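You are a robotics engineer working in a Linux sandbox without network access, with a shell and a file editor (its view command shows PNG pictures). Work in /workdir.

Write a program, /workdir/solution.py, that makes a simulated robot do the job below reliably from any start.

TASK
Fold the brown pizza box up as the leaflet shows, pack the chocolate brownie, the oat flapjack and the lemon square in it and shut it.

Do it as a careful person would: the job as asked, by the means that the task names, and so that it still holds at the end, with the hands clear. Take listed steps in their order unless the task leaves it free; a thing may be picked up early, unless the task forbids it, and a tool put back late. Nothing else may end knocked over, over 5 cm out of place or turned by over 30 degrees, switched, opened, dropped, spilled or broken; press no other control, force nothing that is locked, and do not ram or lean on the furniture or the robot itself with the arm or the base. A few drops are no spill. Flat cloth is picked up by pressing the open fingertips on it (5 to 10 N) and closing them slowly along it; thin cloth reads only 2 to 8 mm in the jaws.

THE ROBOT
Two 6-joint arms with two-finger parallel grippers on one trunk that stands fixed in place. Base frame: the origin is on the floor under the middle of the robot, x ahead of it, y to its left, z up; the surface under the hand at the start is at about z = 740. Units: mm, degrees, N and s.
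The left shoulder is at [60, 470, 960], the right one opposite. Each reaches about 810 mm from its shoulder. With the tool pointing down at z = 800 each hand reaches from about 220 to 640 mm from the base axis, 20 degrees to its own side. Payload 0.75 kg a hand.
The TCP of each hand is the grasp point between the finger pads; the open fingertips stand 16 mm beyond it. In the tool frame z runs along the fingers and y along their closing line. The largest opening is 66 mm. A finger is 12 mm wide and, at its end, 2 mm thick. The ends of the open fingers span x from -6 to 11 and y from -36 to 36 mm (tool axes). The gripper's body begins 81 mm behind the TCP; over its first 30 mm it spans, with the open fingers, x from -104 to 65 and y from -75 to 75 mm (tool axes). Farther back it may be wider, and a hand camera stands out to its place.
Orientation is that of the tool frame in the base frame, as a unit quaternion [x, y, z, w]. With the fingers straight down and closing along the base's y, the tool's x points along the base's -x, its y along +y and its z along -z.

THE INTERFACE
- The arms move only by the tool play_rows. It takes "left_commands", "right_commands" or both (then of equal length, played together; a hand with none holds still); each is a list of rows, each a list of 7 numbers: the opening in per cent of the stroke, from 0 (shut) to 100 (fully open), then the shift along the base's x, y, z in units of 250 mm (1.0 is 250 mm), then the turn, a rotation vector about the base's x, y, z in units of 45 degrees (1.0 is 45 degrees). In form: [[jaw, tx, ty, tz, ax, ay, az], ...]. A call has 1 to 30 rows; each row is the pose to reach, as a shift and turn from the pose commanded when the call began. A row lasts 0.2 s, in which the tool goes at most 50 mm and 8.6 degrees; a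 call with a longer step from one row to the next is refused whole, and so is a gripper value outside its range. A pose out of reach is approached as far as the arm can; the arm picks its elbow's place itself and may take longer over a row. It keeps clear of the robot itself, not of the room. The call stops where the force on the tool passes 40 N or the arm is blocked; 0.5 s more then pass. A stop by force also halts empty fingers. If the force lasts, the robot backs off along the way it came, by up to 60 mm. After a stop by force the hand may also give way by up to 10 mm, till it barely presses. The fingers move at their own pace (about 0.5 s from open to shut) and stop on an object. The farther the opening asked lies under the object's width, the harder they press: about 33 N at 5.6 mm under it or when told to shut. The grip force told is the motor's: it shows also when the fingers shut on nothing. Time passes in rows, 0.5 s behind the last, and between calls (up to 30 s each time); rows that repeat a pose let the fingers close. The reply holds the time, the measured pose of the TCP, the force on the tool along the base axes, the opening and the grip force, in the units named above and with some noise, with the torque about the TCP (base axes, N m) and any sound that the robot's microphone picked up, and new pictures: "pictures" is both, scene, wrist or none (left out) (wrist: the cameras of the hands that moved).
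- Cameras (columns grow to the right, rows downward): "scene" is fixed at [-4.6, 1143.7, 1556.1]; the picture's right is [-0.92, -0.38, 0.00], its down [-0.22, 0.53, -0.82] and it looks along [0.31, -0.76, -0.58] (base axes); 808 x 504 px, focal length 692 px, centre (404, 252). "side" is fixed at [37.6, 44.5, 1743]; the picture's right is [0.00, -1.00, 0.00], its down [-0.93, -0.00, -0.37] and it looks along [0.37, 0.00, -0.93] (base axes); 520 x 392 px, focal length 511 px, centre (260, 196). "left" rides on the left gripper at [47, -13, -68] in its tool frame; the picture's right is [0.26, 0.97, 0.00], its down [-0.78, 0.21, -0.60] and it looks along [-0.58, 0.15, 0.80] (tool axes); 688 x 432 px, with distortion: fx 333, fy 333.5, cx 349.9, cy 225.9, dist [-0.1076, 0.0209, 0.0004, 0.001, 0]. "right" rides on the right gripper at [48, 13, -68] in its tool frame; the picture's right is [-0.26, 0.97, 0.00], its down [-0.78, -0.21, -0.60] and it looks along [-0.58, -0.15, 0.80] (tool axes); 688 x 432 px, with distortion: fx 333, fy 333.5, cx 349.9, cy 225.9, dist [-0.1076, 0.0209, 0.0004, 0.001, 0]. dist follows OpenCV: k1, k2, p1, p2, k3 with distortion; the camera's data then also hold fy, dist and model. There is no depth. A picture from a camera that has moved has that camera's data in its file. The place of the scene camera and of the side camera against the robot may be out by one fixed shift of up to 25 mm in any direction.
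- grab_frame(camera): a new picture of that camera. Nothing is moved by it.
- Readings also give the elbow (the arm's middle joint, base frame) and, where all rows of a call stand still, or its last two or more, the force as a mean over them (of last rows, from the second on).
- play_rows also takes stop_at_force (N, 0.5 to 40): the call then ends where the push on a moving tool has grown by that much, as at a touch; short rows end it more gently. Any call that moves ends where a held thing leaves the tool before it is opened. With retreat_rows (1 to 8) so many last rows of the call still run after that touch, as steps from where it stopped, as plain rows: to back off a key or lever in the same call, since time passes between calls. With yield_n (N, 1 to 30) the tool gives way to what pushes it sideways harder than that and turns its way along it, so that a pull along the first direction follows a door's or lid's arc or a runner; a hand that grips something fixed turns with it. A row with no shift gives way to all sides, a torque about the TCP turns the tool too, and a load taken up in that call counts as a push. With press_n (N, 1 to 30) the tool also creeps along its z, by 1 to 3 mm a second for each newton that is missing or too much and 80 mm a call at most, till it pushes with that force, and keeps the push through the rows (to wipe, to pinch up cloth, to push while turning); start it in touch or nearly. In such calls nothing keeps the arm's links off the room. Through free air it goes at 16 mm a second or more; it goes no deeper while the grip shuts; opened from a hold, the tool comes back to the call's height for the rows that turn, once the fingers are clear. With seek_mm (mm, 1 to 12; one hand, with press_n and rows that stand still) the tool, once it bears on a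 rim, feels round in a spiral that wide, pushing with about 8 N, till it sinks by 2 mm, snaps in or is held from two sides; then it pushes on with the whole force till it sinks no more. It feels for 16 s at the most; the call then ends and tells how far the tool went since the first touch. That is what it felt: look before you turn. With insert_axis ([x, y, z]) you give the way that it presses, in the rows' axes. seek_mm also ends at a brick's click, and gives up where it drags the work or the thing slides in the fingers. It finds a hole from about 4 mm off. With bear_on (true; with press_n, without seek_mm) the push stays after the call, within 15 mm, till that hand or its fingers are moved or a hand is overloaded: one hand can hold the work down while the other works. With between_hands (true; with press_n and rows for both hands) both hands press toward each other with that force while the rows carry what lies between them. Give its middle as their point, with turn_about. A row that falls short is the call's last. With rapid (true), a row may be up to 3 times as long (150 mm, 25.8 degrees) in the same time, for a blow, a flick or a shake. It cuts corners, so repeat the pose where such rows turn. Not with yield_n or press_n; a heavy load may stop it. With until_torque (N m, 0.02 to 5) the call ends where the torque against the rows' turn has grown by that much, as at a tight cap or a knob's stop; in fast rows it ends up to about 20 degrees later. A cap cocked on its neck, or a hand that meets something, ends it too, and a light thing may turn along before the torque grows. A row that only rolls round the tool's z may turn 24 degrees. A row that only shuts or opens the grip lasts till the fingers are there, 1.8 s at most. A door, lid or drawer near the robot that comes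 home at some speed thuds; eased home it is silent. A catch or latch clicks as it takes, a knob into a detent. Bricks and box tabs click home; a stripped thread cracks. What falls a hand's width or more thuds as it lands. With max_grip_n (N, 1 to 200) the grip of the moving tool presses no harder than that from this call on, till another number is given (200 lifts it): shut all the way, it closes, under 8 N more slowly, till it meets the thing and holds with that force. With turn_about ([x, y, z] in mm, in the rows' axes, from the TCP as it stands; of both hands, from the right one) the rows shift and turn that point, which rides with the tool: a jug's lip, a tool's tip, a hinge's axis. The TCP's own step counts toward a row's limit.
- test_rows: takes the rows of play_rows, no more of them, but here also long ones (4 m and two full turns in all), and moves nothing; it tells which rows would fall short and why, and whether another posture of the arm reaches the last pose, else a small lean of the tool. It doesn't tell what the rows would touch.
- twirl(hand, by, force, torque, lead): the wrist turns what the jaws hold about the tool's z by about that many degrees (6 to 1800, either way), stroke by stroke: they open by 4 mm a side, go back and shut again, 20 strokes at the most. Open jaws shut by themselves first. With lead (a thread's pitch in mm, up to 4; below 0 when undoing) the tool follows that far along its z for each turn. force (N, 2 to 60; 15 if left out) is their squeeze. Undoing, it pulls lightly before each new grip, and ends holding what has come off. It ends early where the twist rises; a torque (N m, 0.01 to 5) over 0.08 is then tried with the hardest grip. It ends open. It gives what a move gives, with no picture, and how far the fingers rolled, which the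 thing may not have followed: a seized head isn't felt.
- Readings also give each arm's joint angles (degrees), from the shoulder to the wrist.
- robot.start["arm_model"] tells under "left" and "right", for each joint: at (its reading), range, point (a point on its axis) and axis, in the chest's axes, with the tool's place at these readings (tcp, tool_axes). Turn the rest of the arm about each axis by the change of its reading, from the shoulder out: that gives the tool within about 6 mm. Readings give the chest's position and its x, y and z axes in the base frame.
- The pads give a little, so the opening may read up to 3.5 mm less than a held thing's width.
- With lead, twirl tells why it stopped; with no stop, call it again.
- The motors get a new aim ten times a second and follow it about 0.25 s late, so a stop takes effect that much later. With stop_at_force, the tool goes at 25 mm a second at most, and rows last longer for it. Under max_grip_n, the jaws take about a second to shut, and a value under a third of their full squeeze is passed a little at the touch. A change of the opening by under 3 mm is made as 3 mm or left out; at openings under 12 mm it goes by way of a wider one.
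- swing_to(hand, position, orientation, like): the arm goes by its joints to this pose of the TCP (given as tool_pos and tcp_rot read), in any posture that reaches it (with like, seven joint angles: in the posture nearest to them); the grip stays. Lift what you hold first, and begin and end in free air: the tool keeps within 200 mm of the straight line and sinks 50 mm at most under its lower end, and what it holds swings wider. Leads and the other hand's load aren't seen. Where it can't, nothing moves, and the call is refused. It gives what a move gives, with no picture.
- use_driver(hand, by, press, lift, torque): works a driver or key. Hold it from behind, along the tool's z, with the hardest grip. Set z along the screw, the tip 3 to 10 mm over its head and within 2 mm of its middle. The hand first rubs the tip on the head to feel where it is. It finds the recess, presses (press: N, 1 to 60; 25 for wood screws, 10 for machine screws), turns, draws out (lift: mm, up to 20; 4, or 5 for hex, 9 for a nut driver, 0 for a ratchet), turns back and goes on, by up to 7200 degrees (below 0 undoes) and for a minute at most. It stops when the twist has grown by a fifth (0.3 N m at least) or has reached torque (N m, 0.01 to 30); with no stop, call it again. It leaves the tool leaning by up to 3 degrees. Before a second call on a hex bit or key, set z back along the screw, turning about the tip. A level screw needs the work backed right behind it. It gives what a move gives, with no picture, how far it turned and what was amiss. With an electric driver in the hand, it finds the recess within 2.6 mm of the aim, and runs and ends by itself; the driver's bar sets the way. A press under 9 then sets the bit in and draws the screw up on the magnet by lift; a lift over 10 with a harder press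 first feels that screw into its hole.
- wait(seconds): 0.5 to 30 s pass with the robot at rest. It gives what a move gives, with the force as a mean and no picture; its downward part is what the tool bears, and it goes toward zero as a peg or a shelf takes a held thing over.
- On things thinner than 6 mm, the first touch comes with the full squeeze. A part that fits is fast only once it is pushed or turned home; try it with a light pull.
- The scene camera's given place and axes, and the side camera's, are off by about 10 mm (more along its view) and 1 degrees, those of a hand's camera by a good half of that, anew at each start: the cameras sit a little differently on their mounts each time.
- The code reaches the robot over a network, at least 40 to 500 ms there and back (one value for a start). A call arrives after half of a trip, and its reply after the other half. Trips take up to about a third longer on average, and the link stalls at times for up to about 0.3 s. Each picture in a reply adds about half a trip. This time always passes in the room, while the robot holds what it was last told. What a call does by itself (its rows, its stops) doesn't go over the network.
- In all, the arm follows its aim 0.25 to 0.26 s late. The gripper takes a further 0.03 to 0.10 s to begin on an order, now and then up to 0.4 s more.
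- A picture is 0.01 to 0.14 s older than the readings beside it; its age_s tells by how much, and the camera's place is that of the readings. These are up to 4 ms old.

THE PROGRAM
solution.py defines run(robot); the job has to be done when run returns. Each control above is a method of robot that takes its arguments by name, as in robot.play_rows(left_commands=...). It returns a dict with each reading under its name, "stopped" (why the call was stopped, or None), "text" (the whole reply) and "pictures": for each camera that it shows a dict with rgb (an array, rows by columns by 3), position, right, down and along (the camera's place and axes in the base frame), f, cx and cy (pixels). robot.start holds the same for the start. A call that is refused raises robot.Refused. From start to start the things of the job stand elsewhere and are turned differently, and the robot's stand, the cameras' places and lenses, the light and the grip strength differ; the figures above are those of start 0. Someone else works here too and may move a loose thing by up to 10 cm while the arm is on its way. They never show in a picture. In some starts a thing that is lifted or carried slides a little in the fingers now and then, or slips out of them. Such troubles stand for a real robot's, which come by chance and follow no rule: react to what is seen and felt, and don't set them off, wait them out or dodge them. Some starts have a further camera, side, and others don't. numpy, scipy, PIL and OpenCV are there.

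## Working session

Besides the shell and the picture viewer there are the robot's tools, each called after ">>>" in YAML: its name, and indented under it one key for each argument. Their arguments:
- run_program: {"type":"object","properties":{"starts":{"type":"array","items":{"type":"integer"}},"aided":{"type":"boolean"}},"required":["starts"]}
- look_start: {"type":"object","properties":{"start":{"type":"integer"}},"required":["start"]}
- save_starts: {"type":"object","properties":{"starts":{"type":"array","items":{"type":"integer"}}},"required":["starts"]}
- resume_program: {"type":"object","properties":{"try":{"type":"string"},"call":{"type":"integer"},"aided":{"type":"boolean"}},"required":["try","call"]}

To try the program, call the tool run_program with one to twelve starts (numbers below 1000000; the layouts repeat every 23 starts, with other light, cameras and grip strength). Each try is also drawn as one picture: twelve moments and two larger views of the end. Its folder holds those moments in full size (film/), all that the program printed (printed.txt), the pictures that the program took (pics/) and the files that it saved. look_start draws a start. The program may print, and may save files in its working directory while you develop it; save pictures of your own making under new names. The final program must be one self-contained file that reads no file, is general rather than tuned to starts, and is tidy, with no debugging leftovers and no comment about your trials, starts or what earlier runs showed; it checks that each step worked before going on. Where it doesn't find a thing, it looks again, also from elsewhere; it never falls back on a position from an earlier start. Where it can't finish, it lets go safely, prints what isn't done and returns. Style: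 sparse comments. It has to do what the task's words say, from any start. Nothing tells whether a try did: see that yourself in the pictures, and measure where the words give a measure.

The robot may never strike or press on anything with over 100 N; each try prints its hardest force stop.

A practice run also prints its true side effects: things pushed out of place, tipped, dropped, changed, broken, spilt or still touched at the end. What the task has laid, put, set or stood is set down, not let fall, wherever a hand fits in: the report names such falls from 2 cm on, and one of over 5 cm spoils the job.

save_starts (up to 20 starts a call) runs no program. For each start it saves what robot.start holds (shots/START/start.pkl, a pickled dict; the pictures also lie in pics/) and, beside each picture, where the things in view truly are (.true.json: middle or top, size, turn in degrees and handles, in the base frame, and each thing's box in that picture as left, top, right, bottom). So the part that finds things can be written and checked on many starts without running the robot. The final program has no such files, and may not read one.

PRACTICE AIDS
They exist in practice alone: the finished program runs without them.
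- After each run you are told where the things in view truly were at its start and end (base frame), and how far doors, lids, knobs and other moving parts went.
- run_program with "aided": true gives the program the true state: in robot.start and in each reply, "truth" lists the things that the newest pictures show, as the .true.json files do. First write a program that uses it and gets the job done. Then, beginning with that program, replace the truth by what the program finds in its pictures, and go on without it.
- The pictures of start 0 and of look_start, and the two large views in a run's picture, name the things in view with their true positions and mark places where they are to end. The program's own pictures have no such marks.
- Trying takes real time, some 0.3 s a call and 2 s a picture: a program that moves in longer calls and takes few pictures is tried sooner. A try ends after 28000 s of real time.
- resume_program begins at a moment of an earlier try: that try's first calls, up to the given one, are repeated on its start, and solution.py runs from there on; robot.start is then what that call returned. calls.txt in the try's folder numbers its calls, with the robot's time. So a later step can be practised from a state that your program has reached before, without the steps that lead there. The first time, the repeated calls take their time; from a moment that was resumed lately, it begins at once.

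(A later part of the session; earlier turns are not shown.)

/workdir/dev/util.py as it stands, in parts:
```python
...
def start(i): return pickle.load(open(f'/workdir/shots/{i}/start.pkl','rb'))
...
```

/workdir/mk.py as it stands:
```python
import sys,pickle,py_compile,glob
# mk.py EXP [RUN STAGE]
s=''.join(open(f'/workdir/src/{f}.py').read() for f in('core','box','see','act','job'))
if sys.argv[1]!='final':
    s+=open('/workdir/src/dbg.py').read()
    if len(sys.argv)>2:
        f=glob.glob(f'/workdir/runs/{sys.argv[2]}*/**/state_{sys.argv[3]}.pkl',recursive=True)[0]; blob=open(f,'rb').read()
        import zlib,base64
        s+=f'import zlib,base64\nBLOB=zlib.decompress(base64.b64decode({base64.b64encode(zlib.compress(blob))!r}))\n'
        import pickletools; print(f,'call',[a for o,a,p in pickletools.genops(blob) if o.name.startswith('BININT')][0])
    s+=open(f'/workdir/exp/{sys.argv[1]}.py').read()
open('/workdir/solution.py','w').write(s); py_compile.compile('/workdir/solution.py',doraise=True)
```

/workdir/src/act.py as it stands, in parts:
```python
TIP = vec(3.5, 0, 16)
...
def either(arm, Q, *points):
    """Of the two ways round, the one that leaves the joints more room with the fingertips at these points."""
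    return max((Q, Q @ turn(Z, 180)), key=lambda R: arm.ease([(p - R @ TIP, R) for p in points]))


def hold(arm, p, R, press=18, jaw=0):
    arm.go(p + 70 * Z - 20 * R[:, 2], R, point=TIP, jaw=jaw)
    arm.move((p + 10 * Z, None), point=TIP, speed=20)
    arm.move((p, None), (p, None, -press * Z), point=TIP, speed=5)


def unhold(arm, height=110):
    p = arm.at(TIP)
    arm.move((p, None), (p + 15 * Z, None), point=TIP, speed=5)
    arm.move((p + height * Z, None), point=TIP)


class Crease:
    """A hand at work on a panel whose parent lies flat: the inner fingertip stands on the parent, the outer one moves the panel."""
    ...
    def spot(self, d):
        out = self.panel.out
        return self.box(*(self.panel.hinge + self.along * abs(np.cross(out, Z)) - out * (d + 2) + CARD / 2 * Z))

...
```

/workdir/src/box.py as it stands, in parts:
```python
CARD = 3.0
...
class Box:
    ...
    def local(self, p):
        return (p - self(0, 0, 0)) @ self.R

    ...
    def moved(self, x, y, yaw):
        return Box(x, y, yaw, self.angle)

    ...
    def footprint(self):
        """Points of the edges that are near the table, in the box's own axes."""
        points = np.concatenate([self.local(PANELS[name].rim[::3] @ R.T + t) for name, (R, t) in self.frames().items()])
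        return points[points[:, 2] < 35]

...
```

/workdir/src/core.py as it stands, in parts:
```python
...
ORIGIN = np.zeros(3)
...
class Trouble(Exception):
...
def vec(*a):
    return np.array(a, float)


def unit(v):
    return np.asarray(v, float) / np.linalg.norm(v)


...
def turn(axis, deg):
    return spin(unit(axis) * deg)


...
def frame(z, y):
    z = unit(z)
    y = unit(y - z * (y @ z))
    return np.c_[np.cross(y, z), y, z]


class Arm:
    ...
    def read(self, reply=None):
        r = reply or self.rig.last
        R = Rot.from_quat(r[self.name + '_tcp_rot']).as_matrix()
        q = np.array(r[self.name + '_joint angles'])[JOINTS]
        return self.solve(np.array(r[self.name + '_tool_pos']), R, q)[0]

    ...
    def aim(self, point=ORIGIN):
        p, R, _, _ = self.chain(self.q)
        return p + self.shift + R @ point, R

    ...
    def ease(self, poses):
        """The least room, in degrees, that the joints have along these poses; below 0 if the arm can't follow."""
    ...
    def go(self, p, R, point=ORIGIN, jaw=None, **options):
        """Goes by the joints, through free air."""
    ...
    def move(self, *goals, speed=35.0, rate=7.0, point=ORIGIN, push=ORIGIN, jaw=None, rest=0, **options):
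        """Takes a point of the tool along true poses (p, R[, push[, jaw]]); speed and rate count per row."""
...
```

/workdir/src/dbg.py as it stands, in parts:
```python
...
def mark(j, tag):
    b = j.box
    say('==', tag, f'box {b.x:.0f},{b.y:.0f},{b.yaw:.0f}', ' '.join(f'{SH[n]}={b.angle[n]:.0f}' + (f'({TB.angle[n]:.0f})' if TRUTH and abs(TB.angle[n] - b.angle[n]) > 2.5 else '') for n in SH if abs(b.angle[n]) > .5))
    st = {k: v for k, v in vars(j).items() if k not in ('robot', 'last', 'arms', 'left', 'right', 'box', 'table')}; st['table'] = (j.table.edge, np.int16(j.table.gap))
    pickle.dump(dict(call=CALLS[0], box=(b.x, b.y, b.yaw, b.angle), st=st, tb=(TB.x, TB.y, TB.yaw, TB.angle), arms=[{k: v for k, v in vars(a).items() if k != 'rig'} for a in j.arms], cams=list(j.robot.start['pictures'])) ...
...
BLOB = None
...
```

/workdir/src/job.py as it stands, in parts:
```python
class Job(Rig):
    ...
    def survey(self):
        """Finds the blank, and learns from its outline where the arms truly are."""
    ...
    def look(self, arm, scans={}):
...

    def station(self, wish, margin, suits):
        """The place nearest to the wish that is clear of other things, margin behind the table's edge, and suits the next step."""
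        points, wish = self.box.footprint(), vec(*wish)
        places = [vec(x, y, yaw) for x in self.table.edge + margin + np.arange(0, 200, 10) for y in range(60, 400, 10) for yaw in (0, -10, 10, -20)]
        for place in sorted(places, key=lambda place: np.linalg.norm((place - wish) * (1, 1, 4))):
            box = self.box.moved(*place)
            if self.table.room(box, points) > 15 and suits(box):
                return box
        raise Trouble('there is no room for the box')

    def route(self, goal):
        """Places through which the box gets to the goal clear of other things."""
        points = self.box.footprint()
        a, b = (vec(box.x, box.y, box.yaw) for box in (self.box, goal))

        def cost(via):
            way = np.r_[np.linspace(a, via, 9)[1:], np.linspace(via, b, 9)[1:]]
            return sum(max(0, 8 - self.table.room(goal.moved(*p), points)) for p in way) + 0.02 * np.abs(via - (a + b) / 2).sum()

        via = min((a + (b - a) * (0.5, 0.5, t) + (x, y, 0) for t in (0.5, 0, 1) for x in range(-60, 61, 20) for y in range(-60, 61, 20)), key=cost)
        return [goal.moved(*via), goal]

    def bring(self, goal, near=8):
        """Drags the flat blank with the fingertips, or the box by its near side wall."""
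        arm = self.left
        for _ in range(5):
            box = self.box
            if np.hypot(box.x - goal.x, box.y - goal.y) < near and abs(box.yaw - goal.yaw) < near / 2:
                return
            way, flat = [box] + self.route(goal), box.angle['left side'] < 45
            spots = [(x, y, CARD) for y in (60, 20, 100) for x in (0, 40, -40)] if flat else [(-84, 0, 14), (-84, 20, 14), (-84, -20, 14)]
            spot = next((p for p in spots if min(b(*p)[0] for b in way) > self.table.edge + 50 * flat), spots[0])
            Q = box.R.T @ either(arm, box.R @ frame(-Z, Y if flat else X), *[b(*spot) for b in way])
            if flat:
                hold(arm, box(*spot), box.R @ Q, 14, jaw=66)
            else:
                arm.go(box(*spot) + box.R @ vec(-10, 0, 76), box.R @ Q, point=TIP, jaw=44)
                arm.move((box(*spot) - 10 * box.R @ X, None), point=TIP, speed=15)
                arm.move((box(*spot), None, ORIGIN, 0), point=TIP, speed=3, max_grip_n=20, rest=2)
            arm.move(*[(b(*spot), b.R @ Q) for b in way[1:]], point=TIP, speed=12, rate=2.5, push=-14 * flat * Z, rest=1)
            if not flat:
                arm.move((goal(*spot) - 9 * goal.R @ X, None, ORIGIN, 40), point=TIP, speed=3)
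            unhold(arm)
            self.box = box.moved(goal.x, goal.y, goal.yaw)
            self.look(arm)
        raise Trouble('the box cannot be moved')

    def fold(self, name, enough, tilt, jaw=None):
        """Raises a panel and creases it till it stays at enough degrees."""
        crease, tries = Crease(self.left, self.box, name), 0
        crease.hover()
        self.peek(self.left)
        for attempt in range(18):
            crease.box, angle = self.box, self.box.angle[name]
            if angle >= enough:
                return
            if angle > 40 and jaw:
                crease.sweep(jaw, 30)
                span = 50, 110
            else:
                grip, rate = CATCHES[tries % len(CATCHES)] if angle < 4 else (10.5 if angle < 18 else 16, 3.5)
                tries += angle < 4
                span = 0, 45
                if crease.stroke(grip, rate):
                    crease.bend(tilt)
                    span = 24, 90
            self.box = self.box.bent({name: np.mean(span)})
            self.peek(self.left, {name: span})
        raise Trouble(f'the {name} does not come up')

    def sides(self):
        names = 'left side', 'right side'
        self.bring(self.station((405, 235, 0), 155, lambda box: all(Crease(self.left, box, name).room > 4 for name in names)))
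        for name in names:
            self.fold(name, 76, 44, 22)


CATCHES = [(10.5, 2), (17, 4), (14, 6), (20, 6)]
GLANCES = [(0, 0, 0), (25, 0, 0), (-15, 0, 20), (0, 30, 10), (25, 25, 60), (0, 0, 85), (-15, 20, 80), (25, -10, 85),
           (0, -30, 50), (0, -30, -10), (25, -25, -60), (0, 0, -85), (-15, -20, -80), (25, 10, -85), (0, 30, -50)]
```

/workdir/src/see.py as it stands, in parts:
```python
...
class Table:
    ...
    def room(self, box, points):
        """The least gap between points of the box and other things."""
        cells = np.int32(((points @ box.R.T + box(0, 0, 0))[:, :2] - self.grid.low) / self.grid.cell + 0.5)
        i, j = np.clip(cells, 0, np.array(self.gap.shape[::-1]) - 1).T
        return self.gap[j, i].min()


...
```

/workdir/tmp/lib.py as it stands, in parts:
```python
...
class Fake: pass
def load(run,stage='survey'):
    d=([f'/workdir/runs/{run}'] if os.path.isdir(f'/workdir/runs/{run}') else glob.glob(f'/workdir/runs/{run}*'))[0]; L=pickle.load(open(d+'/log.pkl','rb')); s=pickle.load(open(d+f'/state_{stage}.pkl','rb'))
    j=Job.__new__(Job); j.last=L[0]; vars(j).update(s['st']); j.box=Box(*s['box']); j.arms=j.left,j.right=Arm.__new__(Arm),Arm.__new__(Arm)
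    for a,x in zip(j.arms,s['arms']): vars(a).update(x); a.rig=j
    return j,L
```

>>> run_program:
  starts: [1,13,4]
  aided: true

```text
start 1: the program ran to its end; ended at 277 s after 110 calls; force stops 0; side effects: none; picture: runs/070_start1/film.png
truly, at the start (base frame, mm): brown pizza box middle [517.0, 308.0, 741.0], turned -8.0 degrees; chocolate brownie middle [443.0, -53.0, 758.0], turned -121.0 degrees; brown pizza box inside top [517.0, 309.0, 743.0], turned -8.0 degrees; oat flapjack middle [507.0, -101.0, 757.0], turned -131.0 degrees; lemon square middle [571.0, -149.0, 757.0], turned -124.0 degrees; white serving board middle [507.0, -101.0, 744.0], turned -127.0 degrees; brown pizza box left front ear middle [393.0, 210.0, 741.0], turned to -0.0 degrees (shut 90.0, open 0.0); brown pizza box left side middle [410.0, 323.0, 741.0], turned to 0.0 degrees (shut 90.0, open 0.0); brown pizza box front wall middle [500.0, 196.0, 741.0], turned to -0.0 degrees (shut 90.0, open 0.0); brown pizza box wall top middle [496.0, 168.0, 741.0], turned to -0.0 degrees (shut 90.0, open 0.0); brown pizza box inner wall middle [492.0, 142.0, 741.0], turned to 0.0 degrees (shut 90.0, open 0.0); brown pizza box left back ear middle [426.0, 435.0, 741.0], turned to 0.0 degrees (shut 90.0, open 0.0); brown pizza box back wall middle [533.0, 420.0, 741.0], turned to -0.0 degrees (shut 90.0, open 0.0); brown pizza box right front ear middle [607.0, 178.0, 741.0], turned to -0.0 degrees (shut 90.0, open 0.0); brown pizza box right side middle [624.0, 292.0, 741.0], turned to 0.0 degrees (shut 90.0, open 0.0); brown pizza box left lid wing middle [452.0, 544.0, 741.0], turned to 0.0 degrees (shut 90.0, open 0.0)
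truly, at the end (base frame, mm): brown pizza box middle [471.0, 243.0, 742.0], turned -8.0 degrees; chocolate brownie middle [443.0, -53.0, 758.0], turned -121.0 degrees; brown pizza box inside top [471.0, 245.0, 743.0], turned -8.0 degrees; oat flapjack middle [507.0, -101.0, 757.0], turned -131.0 degrees; lemon square middle [571.0, -149.0, 757.0], turned -124.0 degrees; brown pizza box left back ear middle [381.0, 370.0, 742.0], turned to 0.1 degrees (shut 90.0, open 0.0); brown pizza box back wall middle [488.0, 355.0, 742.0], turned to -0.0 degrees (shut 90.0, open 0.0); brown pizza box left lid wing middle [407.0, 479.0, 742.0], turned to 0.0 degrees (shut 90.0, open 0.0); brown pizza box left side middle [364.0, 259.0, 742.0], turned to 0.0 degrees (shut 90.0, open 0.0); brown pizza box lid middle [504.0, 462.0, 741.0], turned to -0.0 degrees (shut 90.0, open 0.0); brown pizza box right back ear middle [594.0, 339.0, 742.0], turned to 0.0 degrees (shut 90.0, open 0.0); brown pizza box right lid wing middle [601.0, 451.0, 742.0], turned to 0.0 degrees (shut 90.0, open 0.0); brown pizza box lid flap middle [519.0, 564.0, 741.0], turned to 0.0 degrees (shut 90.0, open 0.0); brown pizza box right side middle [578.0, 227.0, 742.0], turned to 0.0 degrees (shut 90.0, open 0.0); brown pizza box left front ear middle [347.0, 145.0, 742.0], turned to 0.0 degrees (shut 90.0, open 0.0); brown pizza box front wall middle [455.0, 131.0, 742.0], turned to 0.0 degrees (shut 90.0, open 0.0)
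truly, parts that move: brown pizza box left front ear turns from 90 (shut) to 0 (open) degrees: -0 at the start, -0 to -0 on the way, 0 at the end; brown pizza box left side turns from 90 (shut) to 0 (open) degrees: 0 at the start, 0 to 0 on the way, 0 at the end; brown pizza box front wall turns from 90 (shut) to 0 (open) degrees: -0 at the start, -0 to -0 on the way, 0 at the end; brown pizza box wall top turns from 90 (shut) to 0 (open) degrees: -0 at the start, -0 to -0 on the way, -0 at the end; brown pizza box inner wall turns from 90 (shut) to 0 (open) degrees: 0 at the start, 0 to 0 on the way, -0 at the end; brown pizza box left back ear turns from 90 (shut) to 0 (open) degrees: 0 at the start, 0 to 0.1 on the way, 0.1 at the end; brown pizza box back wall turns from 90 (shut) to 0 (open) degrees: -0 at the start, -0 to -0 on the way, -0 at the end; brown pizza box right front ear turns from 90 (shut) to 0 (open) degrees: -0 at the start, -0 to -0 on the way, 0 at the end
60 cal [14, 3] 1.0 [ 1.1  0.   0.3 -0.4 -1.  -2.8 -1.5  0.3  1.1] [ 0.2 -0.4 -0.3 -2.5  0.3 -1.5  1.5 -0.3 -0.2]
60 cal [15, 11] 1.0 [ 0.2 -0.   0.3 -0.3 -1.  -2.8  2.5 -1.   1.1] [ 1.6  0.7 -0.6 -5.  -1.4  0.4 -2.5  1.   1. ]
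60 == survey box 520,307,-9 
60 edge 318.0
70 see 1.03 479,247,-8 
80 see 1.03 478,246,-8 
90 see 1.03 478,245,-9 
100 see 1.02 475,243,-9 
110 see 1.03 475,243,-9 
110 TROUBLE the box cannot be moved ['sides', 'bring']

start 13: the program ran to its end; ended at 286 s after 111 calls; force stops 0; side effects: none; picture: runs/070_start13/film.png
truly, at the start (base frame, mm): brown pizza box middle [450.0, 52.0, 741.0], turned 17.0 degrees; chocolate brownie middle [497.0, -303.0, 758.0], turned -35.0 degrees; brown pizza box inside top [450.0, 54.0, 743.0], turned 17.0 degrees; oat flapjack middle [549.0, -242.0, 757.0], turned -45.0 degrees; lemon square middle [601.0, -182.0, 757.0], turned -38.0 degrees; brown pizza box left side middle [347.0, 20.0, 741.0], turned to 0.0 degrees (shut 90.0, open 0.0); brown pizza box left back ear middle [314.0, 128.0, 741.0], turned to 0.0 degrees (shut 90.0, open 0.0); brown pizza box left front ear middle [380.0, -90.0, 741.0], turned to -0.0 degrees (shut 90.0, open 0.0); brown pizza box back wall middle [417.0, 160.0, 741.0], turned to -0.0 degrees (shut 90.0, open 0.0); brown pizza box left lid wing middle [290.0, 238.0, 741.0], turned to 0.0 degrees (shut 90.0, open 0.0); brown pizza box front wall middle [483.0, -56.0, 741.0], turned to -0.0 degrees (shut 90.0, open 0.0); brown pizza box inner wall middle [499.0, -108.0, 741.0], turned to 0.0 degrees (shut 90.0, open 0.0); brown pizza box wall top middle [491.0, -83.0, 741.0], turned to -0.0 degrees (shut 90.0, open 0.0); brown pizza box lid middle [385.0, 264.0, 741.0], turned to -0.0 degrees (shut 90.0, open 0.0); brown pizza box right side middle [553.0, 84.0, 741.0], turned to 0.0 degrees (shut 90.0, open 0.0); white serving board middle [549.0, -242.0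, 744.0], turned -41.0 degrees
truly, at the end (base frame, mm): brown pizza box middle [459.0, 214.0, 742.0], turned 3.0 degrees; chocolate brownie middle [497.0, -303.0, 758.0], turned -35.0 degrees; brown pizza box inside top [459.0, 216.0, 743.0], turned 3.0 degrees; oat flapjack middle [549.0, -242.0, 757.0], turned -45.0 degrees; lemon square middle [601.0, -182.0, 757.0], turned -38.0 degrees; brown pizza box left back ear middle [346.0, 322.0, 742.0], turned to 0.0 degrees (shut 90.0, open 0.0); brown pizza box back wall middle [454.0, 328.0, 741.0], turned to -0.0 degrees (shut 90.0, open 0.0); brown pizza box left lid wing middle [351.0, 434.0, 742.0], turned to 0.0 degrees (shut 90.0, open 0.0); brown pizza box lid middle [449.0, 435.0, 741.0], turned to 0.0 degrees (shut 90.0, open 0.0); brown pizza box left side middle [351.0, 210.0, 742.0], turned to 0.0 degrees (shut 90.0, open 0.0); brown pizza box right lid wing middle [547.0, 443.0, 742.0], turned to 0.0 degrees (shut 90.0, open 0.0); brown pizza box right back ear middle [562.0, 332.0, 742.0], turned to 0.0 degrees (shut 90.0, open 0.0); brown pizza box lid flap middle [444.0, 539.0, 741.0], turned to 0.0 degrees (shut 90.0, open 0.0); brown pizza box right side middle [567.0, 219.0, 742.0], turned to 0.0 degrees (shut 90.0, open 0.0); brown pizza box left front ear middle [356.0, 95.0, 742.0], turned to 0.0 degrees (shut 90.0, open 0.0); brown pizza box front wall middle [464.0, 101.0, 742.0], turned to 0.0 degrees (shut 90.0, open 0.0)
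truly, parts that move: brown pizza box left side turns from 90 (shut) to 0 (open) degrees: 0 at the start, 0 to 0 on the way, 0 at the end; brown pizza box left back ear turns from 90 (shut) to 0 (open) degrees: 0 at the start, 0 to 0 on the way, 0 at the end; brown pizza box left front ear turns from 90 (shut) to 0 (open) degrees: -0 at the start, -0 to -0 on the way, 0 at the end; brown pizza box back wall turns from 90 (shut) to 0 (open) degrees: -0 at the start, -0 to -0 on the way, -0 at the end; brown pizza box left lid wing turns from 90 (shut) to 0 (open) degrees: 0 at the start, 0 to 0 on the way, 0 at the end; brown pizza box front wall turns from 90 (shut) to 0 (open) degrees: -0 at the start, -0 to -0 on the way, 0 at the end; brown pizza box inner wall turns from 90 (shut) to 0 (open) degrees: 0 at the start, 0 to 0 on the way, 0 at the end; brown pizza box wall top turns from 90 (shut) to 0 (open) degrees: -0 at the start, -0 to -0 on the way, 0 at the end
60 cal [9, 4] 1.0 [ 1.   0.2  0.  -3.8 -2.7  3.  -2.3  0.8  0.8] [-0.4  0.   0.1  3.  -2.4 -3.8  2.3 -0.8  0.5]
60 cal [15, 11] 1.0 [ 0.8  0.3  0.1 -4.  -2.8  3.1 -3.2 -0.7  0.7] [-0.7  0.1 -0.1  3.  -2.4 -4.4  3.2  0.7  1.3]
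60 == survey box 458,58,17 
60 edge 310.0
71 see 1.02 474,197,9 
81 see 1.02 468,214,5 
91 see 1.02 466,219,4 
101 see 1.01 467,220,4 
111 see 1.01 466,220,3 
111 TROUBLE the box cannot be moved ['sides', 'bring']

start 4: the program ran to its end; ended at 257 s after 120 calls; force stops 0; side effects: none; picture: runs/070_start4/film.png
truly, at the start (base frame, mm): brown pizza box middle [476.0, 266.0, 741.0], turned 30.0 degrees; chocolate brownie middle [655.0, -205.0, 758.0], turned 79.0 degrees; brown pizza box inside top [475.0, 267.0, 743.0], turned 30.0 degrees; oat flapjack middle [578.0, -182.0, 757.0], turned 69.0 degrees; lemon square middle [502.0, -159.0, 757.0], turned 76.0 degrees; brown pizza box left side middle [381.0, 212.0, 741.0], turned to 0.0 degrees (shut 90.0, open 0.0); brown pizza box left front ear middle [438.0, 112.0, 741.0], turned to -0.0 degrees (shut 90.0, open 0.0); brown pizza box left back ear middle [326.0, 310.0, 741.0], turned to 0.0 degrees (shut 90.0, open 0.0); brown pizza box front wall middle [531.0, 167.0, 741.0], turned to -0.0 degrees (shut 90.0, open 0.0); brown pizza box wall top middle [545.0, 143.0, 741.0], turned to -0.0 degrees (shut 90.0, open 0.0); brown pizza box inner wall middle [558.0, 120.0, 741.0], turned to 0.0 degrees (shut 90.0, open 0.0); brown pizza box back wall middle [420.0, 364.0, 741.0], turned to -0.0 degrees (shut 90.0, open 0.0); brown pizza box left lid wing middle [279.0, 412.0, 741.0], turned to 0.0 degrees (shut 90.0, open 0.0); brown pizza box right side middle [570.0, 319.0, 741.0], turned to -0.0 degrees (shut 90.0, open 0.0); brown pizza box right front ear middle [626.0, 219.0, 741.0], turned to -0.0 degrees (shut 90.0, open 0.0); brown pizza box lid middle [366.0,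 458.0, 741.0], turned to -0.0 degrees (shut 90.0, open 0.0)
truly, at the end (base frame, mm): brown pizza box middle [485.0, 246.0, 742.0], turned 28.0 degrees; chocolate brownie middle [655.0, -205.0, 758.0], turned 79.0 degrees; brown pizza box inside top [484.0, 248.0, 743.0], turned 28.0 degrees; oat flapjack middle [578.0, -182.0, 757.0], turned 69.0 degrees; lemon square middle [502.0, -159.0, 757.0], turned 76.0 degrees; brown pizza box back wall middle [432.0, 347.0, 741.0], turned to -0.0 degrees (shut 90.0, open 0.0); brown pizza box lid middle [382.0, 442.0, 741.0], turned to 0.0 degrees (shut 90.0, open 0.0); brown pizza box left back ear middle [337.0, 296.0, 742.0], turned to 0.0 degrees (shut 90.0, open 0.0); brown pizza box left lid wing middle [294.0, 399.0, 742.0], turned to 0.0 degrees (shut 90.0, open 0.0); brown pizza box right back ear middle [528.0, 396.0, 742.0], turned to 0.1 degrees (shut 90.0, open 0.0); brown pizza box right lid wing middle [468.0, 491.0, 742.0], turned to 0.0 degrees (shut 90.0, open 0.0); brown pizza box lid flap middle [334.0, 534.0, 741.0], turned to 0.0 degrees (shut 90.0, open 0.0); brown pizza box left side middle [389.0, 196.0, 742.0], turned to 0.0 degrees (shut 90.0, open 0.0); brown pizza box right side middle [581.0, 297.0, 742.0], turned to 0.0 degrees (shut 90.0, open 0.0); brown pizza box front wall middle [538.0, 146.0, 742.0], turned to 0.0 degrees (shut 90.0, open 0.0); brown pizza box left front ear middle [443.0, 94.0, 742.0], turned to 0.0 degrees (shut 90.0, open 0.0)
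truly, parts that move: brown pizza box left side turns from 90 (shut) to 0 (open) degrees: 0 at the start, 0 to 0 on the way, 0 at the end; brown pizza box left front ear turns from 90 (shut) to 0 (open) degrees: -0 at the start, -0 to -0 on the way, 0 at the end; brown pizza box left back ear turns from 90 (shut) to 0 (open) degrees: 0 at the start, 0 to 0 on the way, 0 at the end; brown pizza box front wall turns from 90 (shut) to 0 (open) degrees: -0 at the start, -0 to -0 on the way, 0 at the end; brown pizza box wall top turns from 90 (shut) to 0 (open) degrees: -0 at the start, -0 to -0 on the way, 0 at the end; brown pizza box inner wall turns from 90 (shut) to 0 (open) degrees: 0 at the start, 0 to 0 on the way, 0 at the end; brown pizza box back wall turns from 90 (shut) to 0 (open) degrees: -0 at the start, -0 to -0 on the way, -0 at the end; brown pizza box left lid wing turns from 90 (shut) to 0 (open) degrees: 0 at the start, 0 to 0 on the way, 0 at the end
60 cal [13, 5] 1.0 [ 0.5  0.1 -0.1 -0.9 -2.   0.9 -2.1 -1.7  0.3] [-0.4 -0.2  0.1 -1.4  1.8  1.4  2.1  1.7 -0.5]
60 cal [15, 9] 1.0 [ 0.7  0.  -0.1 -0.9 -2.1  0.9 -2.2 -1.1  0.1] [-0.2  0.5 -0.5 -1.5  2.3  2.   2.2  1.1 -0.1]
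60 == survey box 479,262,29 
60 edge 314.0
70 see 0.00 469,230,0 
72 see 1.04 488,246,28 
82 see 0.00 469,230,0 
84 see 1.01 488,244,27 
94 see 0.00 469,230,0 
96 see 1.03 489,244,27 
106 see 0.00 469,230,0 
108 see 1.01 488,243,27 
118 see 0.00 469,230,0 
120 see 1.01 488,243,27 
120 TROUBLE the box cannot be moved ['sides', 'bring']
```

```bash
cd /workdir; sed -n '64,78p' runs/070_start4/detail.txt; echo;  sed -n '64,90p' runs/070_start1/detail.txt; grep -h -A8 "hold.go\|bring" runs/070_start13/detail.txt | sed -n 1,9p; grep -l . runs/0[12]*/printed.txt | head -30 | tr '\n' ' '
```

```text
60 edge 314.0
61 bring.hold.go l[ 1 60 93] F[-4  6  2] w66/0
62 bring.hold.move l[-1 61 12] F[ 1 -2  3] w66/0
63 bring.hold.move l[-1 61  3] F[-6  8 22] w66/0
64 sides.bring.move l[16 41  3] F[-5 14 24] w65/0 T 484,251,28
65 bring.unhold.move l[17 40 17] F[ 4 -4 -5] w66/0 T 485,249,28
66 bring.unhold.move l[ 17  41 110] F[ 0  0 -5] w66/0
67 look.gaze.go l[-85  81 208] F[ 8 -4  0] w66/0
68 view.snap.grip l[-85  81 208] F[ 8 -3 -1] w66/0
69 look.gaze.go l[-64 144 214] F[ 7 -2  0] w66/0
70 view.snap.grip l[-64 144 214] F[ 7 -2  0] w66/0
70 see 0.00 469,230,0 
71 bring.look.fixed_views
72 bring.look.fixed_views
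72 see 1.04 488,246,28 

60 edge 318.0
61 bring.hold.go l[-1 59 91] F[-9  0  2] w66/0
62 bring.hold.move l[-1 61 13] F[1 0 3] w66/0
63 bring.hold.move l[-1 61  3] F[-6  1 21] w66/0
64 sides.bring.move l[-40 -10   3] F[9 3 9] w66/0 T 477,250,-8
65 bring.unhold.move l[-41 -10  16] F[ 2 -1 -6] w66/0 T 475,248,-8
66 bring.unhold.move l[-42  -9 110] F[ 1 -1 -5] w66/0
67 look.gaze.go l[-83  81 207] F[ 8 -5  0] w66/0
68 view.snap.grip l[-84  81 207] F[ 8 -4  0] w66/0
69 look.gaze.go l[-64 143 213] F[ 9 -3  1] w66/0
70 view.snap.grip l[-64 143 213] F[ 8 -2  1] w66/0
70 see 1.03 479,247,-8 
71 bring.hold.go l[-1 60 92] F[-9  2  1] w66/0
72 bring.hold.move l[-1 60 12] F[0 1 2] w66/0
73 bring.hold.move l[ 0 60  3] F[ 1  1 21] w66/0
74 sides.bring.move l[-7 58  3] F[8 4 9] w65/0
75 bring.unhold.move l[-8 60 15] F[-1  0 -5] w66/0 T 474,246,-8
76 bring.unhold.move l[ -8  61 110] F[ 0  0 -5] w66/0
77 look.gaze.go l[-83  82 208] F[ 7 -4  0] w66/0
78 view.snap.grip l[-84  83 208] F[ 7 -4  0] w66/0
79 look.gaze.go l[-64 143 214] F[ 7 -2  0] w66/0
80 view.snap.grip l[-64 143 214] F[ 7 -2  1] w66/0
80 see 1.03 478,246,-8 
81 bring.hold.go l[-1 61 92] F[-10   1   1] w66/0
82 bring.hold.move l[ 0 61 13] F[1 0 3] w66/0
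83 bring.hold.move l[-1 61  3] F[-3  2 23] w66/0
84 sides.bring.move l[-7 59  3] F[ 6  4 10] w65/0
61 bring.hold.go l[ 11  91 123] F[-4  9  1] w66/0
62 bring.hold.go l[-1 60 92] F[-5 10  0] w66/0
63 bring.hold.move l[-2 62  9] F[-2  4  3] w66/0
64 bring.hold.move l[-1 60  3] F[-5  9 21] w65/0
65 sides.bring.move l[ 67 210   2] F[ 1 -8  7] w65/0 T 468,190,9
66 bring.unhold.move l[ 67 209  15] F[ 2  0 -6] w66/0
67 bring.unhold.move l[ 67 209 108] F[ 1  0 -5] w66/0
68 look.gaze.go l[-84  82 209] F[ 7 -4 -1] w66/0
69 view.snap.grip l[-84  82 209] F[ 5 -3 -2] w66/0
runs/010_start17/printed.txt runs/011_start17/printed.txt runs/012_start17/printed.txt runs/013_start17/printed.txt runs/014_start17/printed.txt runs/015_start17/printed.txt runs/016_start17/printed.txt runs/017_start17/printed.txt runs/018_start17/printed.txt runs/019_start17/printed.txt runs/020_start17/printed.txt runs/021_start17/printed.txt runs/022_start17/printed.txt runs/023_start17/printed.txt runs/024_start17/printed.txt runs/025_start17/printed.txt runs/026_start17/printed.txt runs/027_start17/printed.txt runs/028_start17/printed.txt runs/029_start17/printed.txt 
```

```bash
cd /workdir; cat >> tmp/lib.py <<'E'
LAY=[(359,222,-12),(517,308,-8),(450,213,-1),(434,145,12),(476,266,30),(446,151,-17),(495,248,20),(518,336,-17),(377,170,-36),(468,246,-13),(382,184,-19),(459,170,35),(505,173,-2),(450,52,17),(393,93,12),(392,124,0),(361,100,-25),(465,60,-6),(453,99,31),(477,100,9),(355,76,-19),(489,234,-3),(308,284,18)]
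EDGE=[206,318,270,273,314,308,298,218,209,279,193,266,209,310,257,254,234,266,321,308,199,260,154]
def fake(s):
    r=Fake(); r.start=pickle.load(open(f'/workdir/shots/{s}/start.pkl','rb')); return Job(r)
E
cat > tmp/t7.py <<'E'
exec(open('/workdir/tmp/lib.py').read())
j=fake(0)
for i,(p,e) in enumerate(zip(LAY,EDGE)):
    b=Box(*p); o=[]
    for n in('left side','right side'):
        c=Crease(j.left,b,n); o.append(f'room {c.room:3.0f} lean {c.lean:3d} outer-edge {c.spot(-58)[0]-e:4.0f} tcp {c.spot(-22)[0]:.0f}')
    print(i,p,*o,sep=' | ')
E
python3 tmp/t7.py
```

```text
0 | (359, 222, -12) | room  24 lean   0 outer-edge   20 tcp 261 | room  20 lean   0 outer-edge  286 tcp 457
1 | (517, 308, -8) | room   8 lean   0 outer-edge   63 tcp 417 | room   2 lean  -8 outer-edge  340 tcp 623
2 | (450, 213, -1) | room  14 lean   0 outer-edge   40 tcp 346 | room  13 lean   0 outer-edge  320 tcp 554
3 | (434, 145, 12) | room  13 lean   0 outer-edge   20 tcp 328 | room  17 lean   8 outer-edge  294 tcp 532
4 | (476, 266, 30) | room  17 lean   0 outer-edge   31 tcp 376 | room  20 lean   0 outer-edge  273 tcp 556
5 | (446, 151, -17) | room   6 lean   0 outer-edge   10 tcp 352 | room   1 lean   0 outer-edge  278 tcp 551
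6 | (495, 248, 20) | room  13 lean   0 outer-edge   59 tcp 390 | room  12 lean   0 outer-edge  322 tcp 586
7 | (518, 336, -17) | room   9 lean   0 outer-edge  166 tcp 419 | room   4 lean -15 outer-edge  440 tcp 623
8 | (377, 170, -36) | room  16 lean   0 outer-edge   66 tcp 305 | room  14 lean  -8 outer-edge  293 tcp 473
9 | (468, 246, -13) | room  12 lean   0 outer-edge   57 tcp 371 | room   8 lean  -8 outer-edge  330 tcp 574
10 | (382, 184, -19) | room  18 lean   0 outer-edge   63 tcp 290 | room  16 lean   0 outer-edge  315 tcp 474
11 | (459, 170, 35) | room  15 lean   0 outer-edge   67 tcp 362 | room  18 lean   0 outer-edge  296 tcp 533
12 | (505, 173, -2) | room   3 lean  -8 outer-edge  157 tcp 402 | room  -1 lean   0 outer-edge  437 tcp 610
13 | (450, 52, 17) | room   9 lean -15 outer-edge    0 tcp 345 | room   9 lean  15 outer-edge  268 tcp 544
14 | (393, 93, 12) | room  12 lean   0 outer-edge   -5 tcp 287 | room  18 lean   8 outer-edge  269 tcp 491
15 | (392, 124, 0) | room  14 lean   0 outer-edge   -2 tcp 288 | room  14 lean   0 outer-edge  278 tcp 496
16 | (361, 100, -25) | room  11 lean   0 outer-edge    9 tcp 275 | room   9 lean   0 outer-edge  262 tcp 464
17 | (465, 60, -6) | room  -1 lean   0 outer-edge   62 tcp 364 | room  -1 lean   0 outer-edge  340 tcp 571
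18 | (453, 99, 31) | room  16 lean -15 outer-edge    2 tcp 354 | room  19 lean  15 outer-edge  242 tcp 532
19 | (477, 100, 9) | room   8 lean -15 outer-edge   28 tcp 371 | room   5 lean  15 outer-edge  304 tcp 577
20 | (355, 76, -19) | room  10 lean   0 outer-edge   30 tcp 263 | room   8 lean   0 outer-edge  295 tcp 460
21 | (489, 234, -3) | room   9 lean   0 outer-edge   90 tcp 386 | room   6 lean   0 outer-edge  370 tcp 594
22 | (308, 284, 18) | room  32 lean   0 outer-edge   21 tcp 209 | room  35 lean   0 outer-edge  293 tcp 413
```

```bash
cd /workdir; python3 - <<'E'
s=open('/workdir/src/job.py').read()
a=s.index('    def station(');b=s.index('    def route(')
s=s[:a]+'''    def station(self, wish, suits, yaws):
        """The place nearest to the wish that is clear of other things and suits the next step with some room to spare."""
        points, wish = self.box.footprint(), vec(*wish)
        places = [vec(x, y, yaw) for x in range(350, 560, 10) for y in range(60, 400, 10) for yaw in yaws]
        for place in sorted(places, key=lambda place: np.linalg.norm((place - wish) * (1, 1, 4))):
            box = self.box.moved(*place)
            if self.table.room(box, points) > 15 and suits(box, 6):
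                return box
        raise Trouble('there is no room for the box')

'''+s[b:]
a=s.index('    def bring(');b=s.index('    def fold(')
s=s[:a]+'''    def drag(self, goal):
        """Draws the flat blank along with the fingertips; it can't be turned that way."""
        arm, box = self.left, self.box
        spot = max((vec(x, y, CARD) for y in (60, 140) for x in (0, 45)), key=lambda p: min(box(*p)[0] - self.table.edge, 70) - 0.1 * p[0] - 0.01 * p[1])
        hold(arm, box(*spot), either(arm, box.R @ frame(-Z, Y), box(*spot), goal(*spot)), 12, jaw=66)
        for place in self.route(goal):
            arm.move((place(*spot), None), point=TIP, speed=8, push=4.5 * unit(place(*spot) - arm.aim(TIP)[0]) - 12 * Z)
        unhold(arm)
        self.box = goal
        self.look(arm)

    def slide(self, goal):
        """Moves the box by one of its side walls."""
        arm, box = self.left, self.box
        side = -1 if box.angle['left side'] > 45 else 1
        way = [box] + self.route(goal)
        spot, outside = vec(84 * side, 0, 14), vec(93 * side, 0, 14)
        Q = max((turn(axis, lean) @ frame(-Z, s * X) for axis, lean in ((X, 0), (X, -10), (X, -20)) for s in (1, -1)),
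                key=lambda Q: min(8, arm.ease([(b(*spot) - b.R @ Q @ TIP, b.R @ Q) for b in way])) - Q[2, 2])
        arm.go(box(*outside) + 76 * Z, box.R @ Q, point=TIP, jaw=44)
        arm.move((box(*outside), None), point=TIP, speed=15)
        arm.move((box(*spot), None, ORIGIN, 0), point=TIP, speed=3, max_grip_n=20, rest=2)
        arm.move(*[(b(*spot), b.R @ Q) for b in way[1:]], point=TIP, speed=15, rate=3, rest=1)
        arm.move((goal(*outside), None, ORIGIN, 40), point=TIP, speed=3)
        arm.move((goal(*outside) + 100 * Z, None), point=TIP, speed=20)
        self.box = goal
        self.look(arm)

    def place(self, wish, suits, near=30):
        """Has the box stand where the next step can be done."""
        goal = self.station(wish, suits, (0, -10, 10, -20))
        for _ in range(4):
            box = self.box
            if np.hypot(box.x - goal.x, box.y - goal.y) < near and abs(box.yaw - goal.yaw) < near / 4 and suits(box, 0):
                return
            self.slide(box.moved(goal.x, goal.y, goal.yaw))
        raise Trouble('the box cannot be moved')

    def foldable(self, box, name, spare):
        if box(0, 0, 0)[0] < self.table.edge + 60:
            return False
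        crease = Crease(self.left, box, name)
        outer = crease.spot(-crease.length - 12)
        return (crease.room > 3 + spare / 2 and abs(crease.lean) < 10 and outer[0] > self.table.edge + 8 + spare
                and crease.spot(-20)[0] > 278 + spare and self.table.room(box, box.local(outer)[None]) > 12 + spare)

'''+s[b:]
a=s.index('    def sides(');b=s.index('\n\nCATCHES')
s=s[:a]+'''    def sides(self):
        names = ['left side', 'right side']
        for _ in range(4):
            ready = [name for name in names if self.foldable(self.box, name, 0)]
            if ready:
                break
            self.drag(self.station((self.box.x - 40, self.box.y + 70, 0), lambda box, spare: self.foldable(box, names[0], 2 * spare), [self.box.yaw]))
        else:
            raise Trouble('the blank cannot be moved')
        self.fold(ready[0], 76, 44, 22)
        names.remove(ready[0])
        self.place((405, 235, 0), lambda box, spare: self.foldable(box, names[0], spare), near=60)
        self.fold(names[0], 76, 44, 22)
'''+s[b:]
open('/workdir/src/job.py','w').write(s)
E
cat > exp/b.py <<'E'
@guard
def run(j):
    if not BLOB: j.survey(); mark(j,'survey')
    j.sides(); mark(j,'sides')
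E
python3 mk.py b
```

```text
(no output)
```

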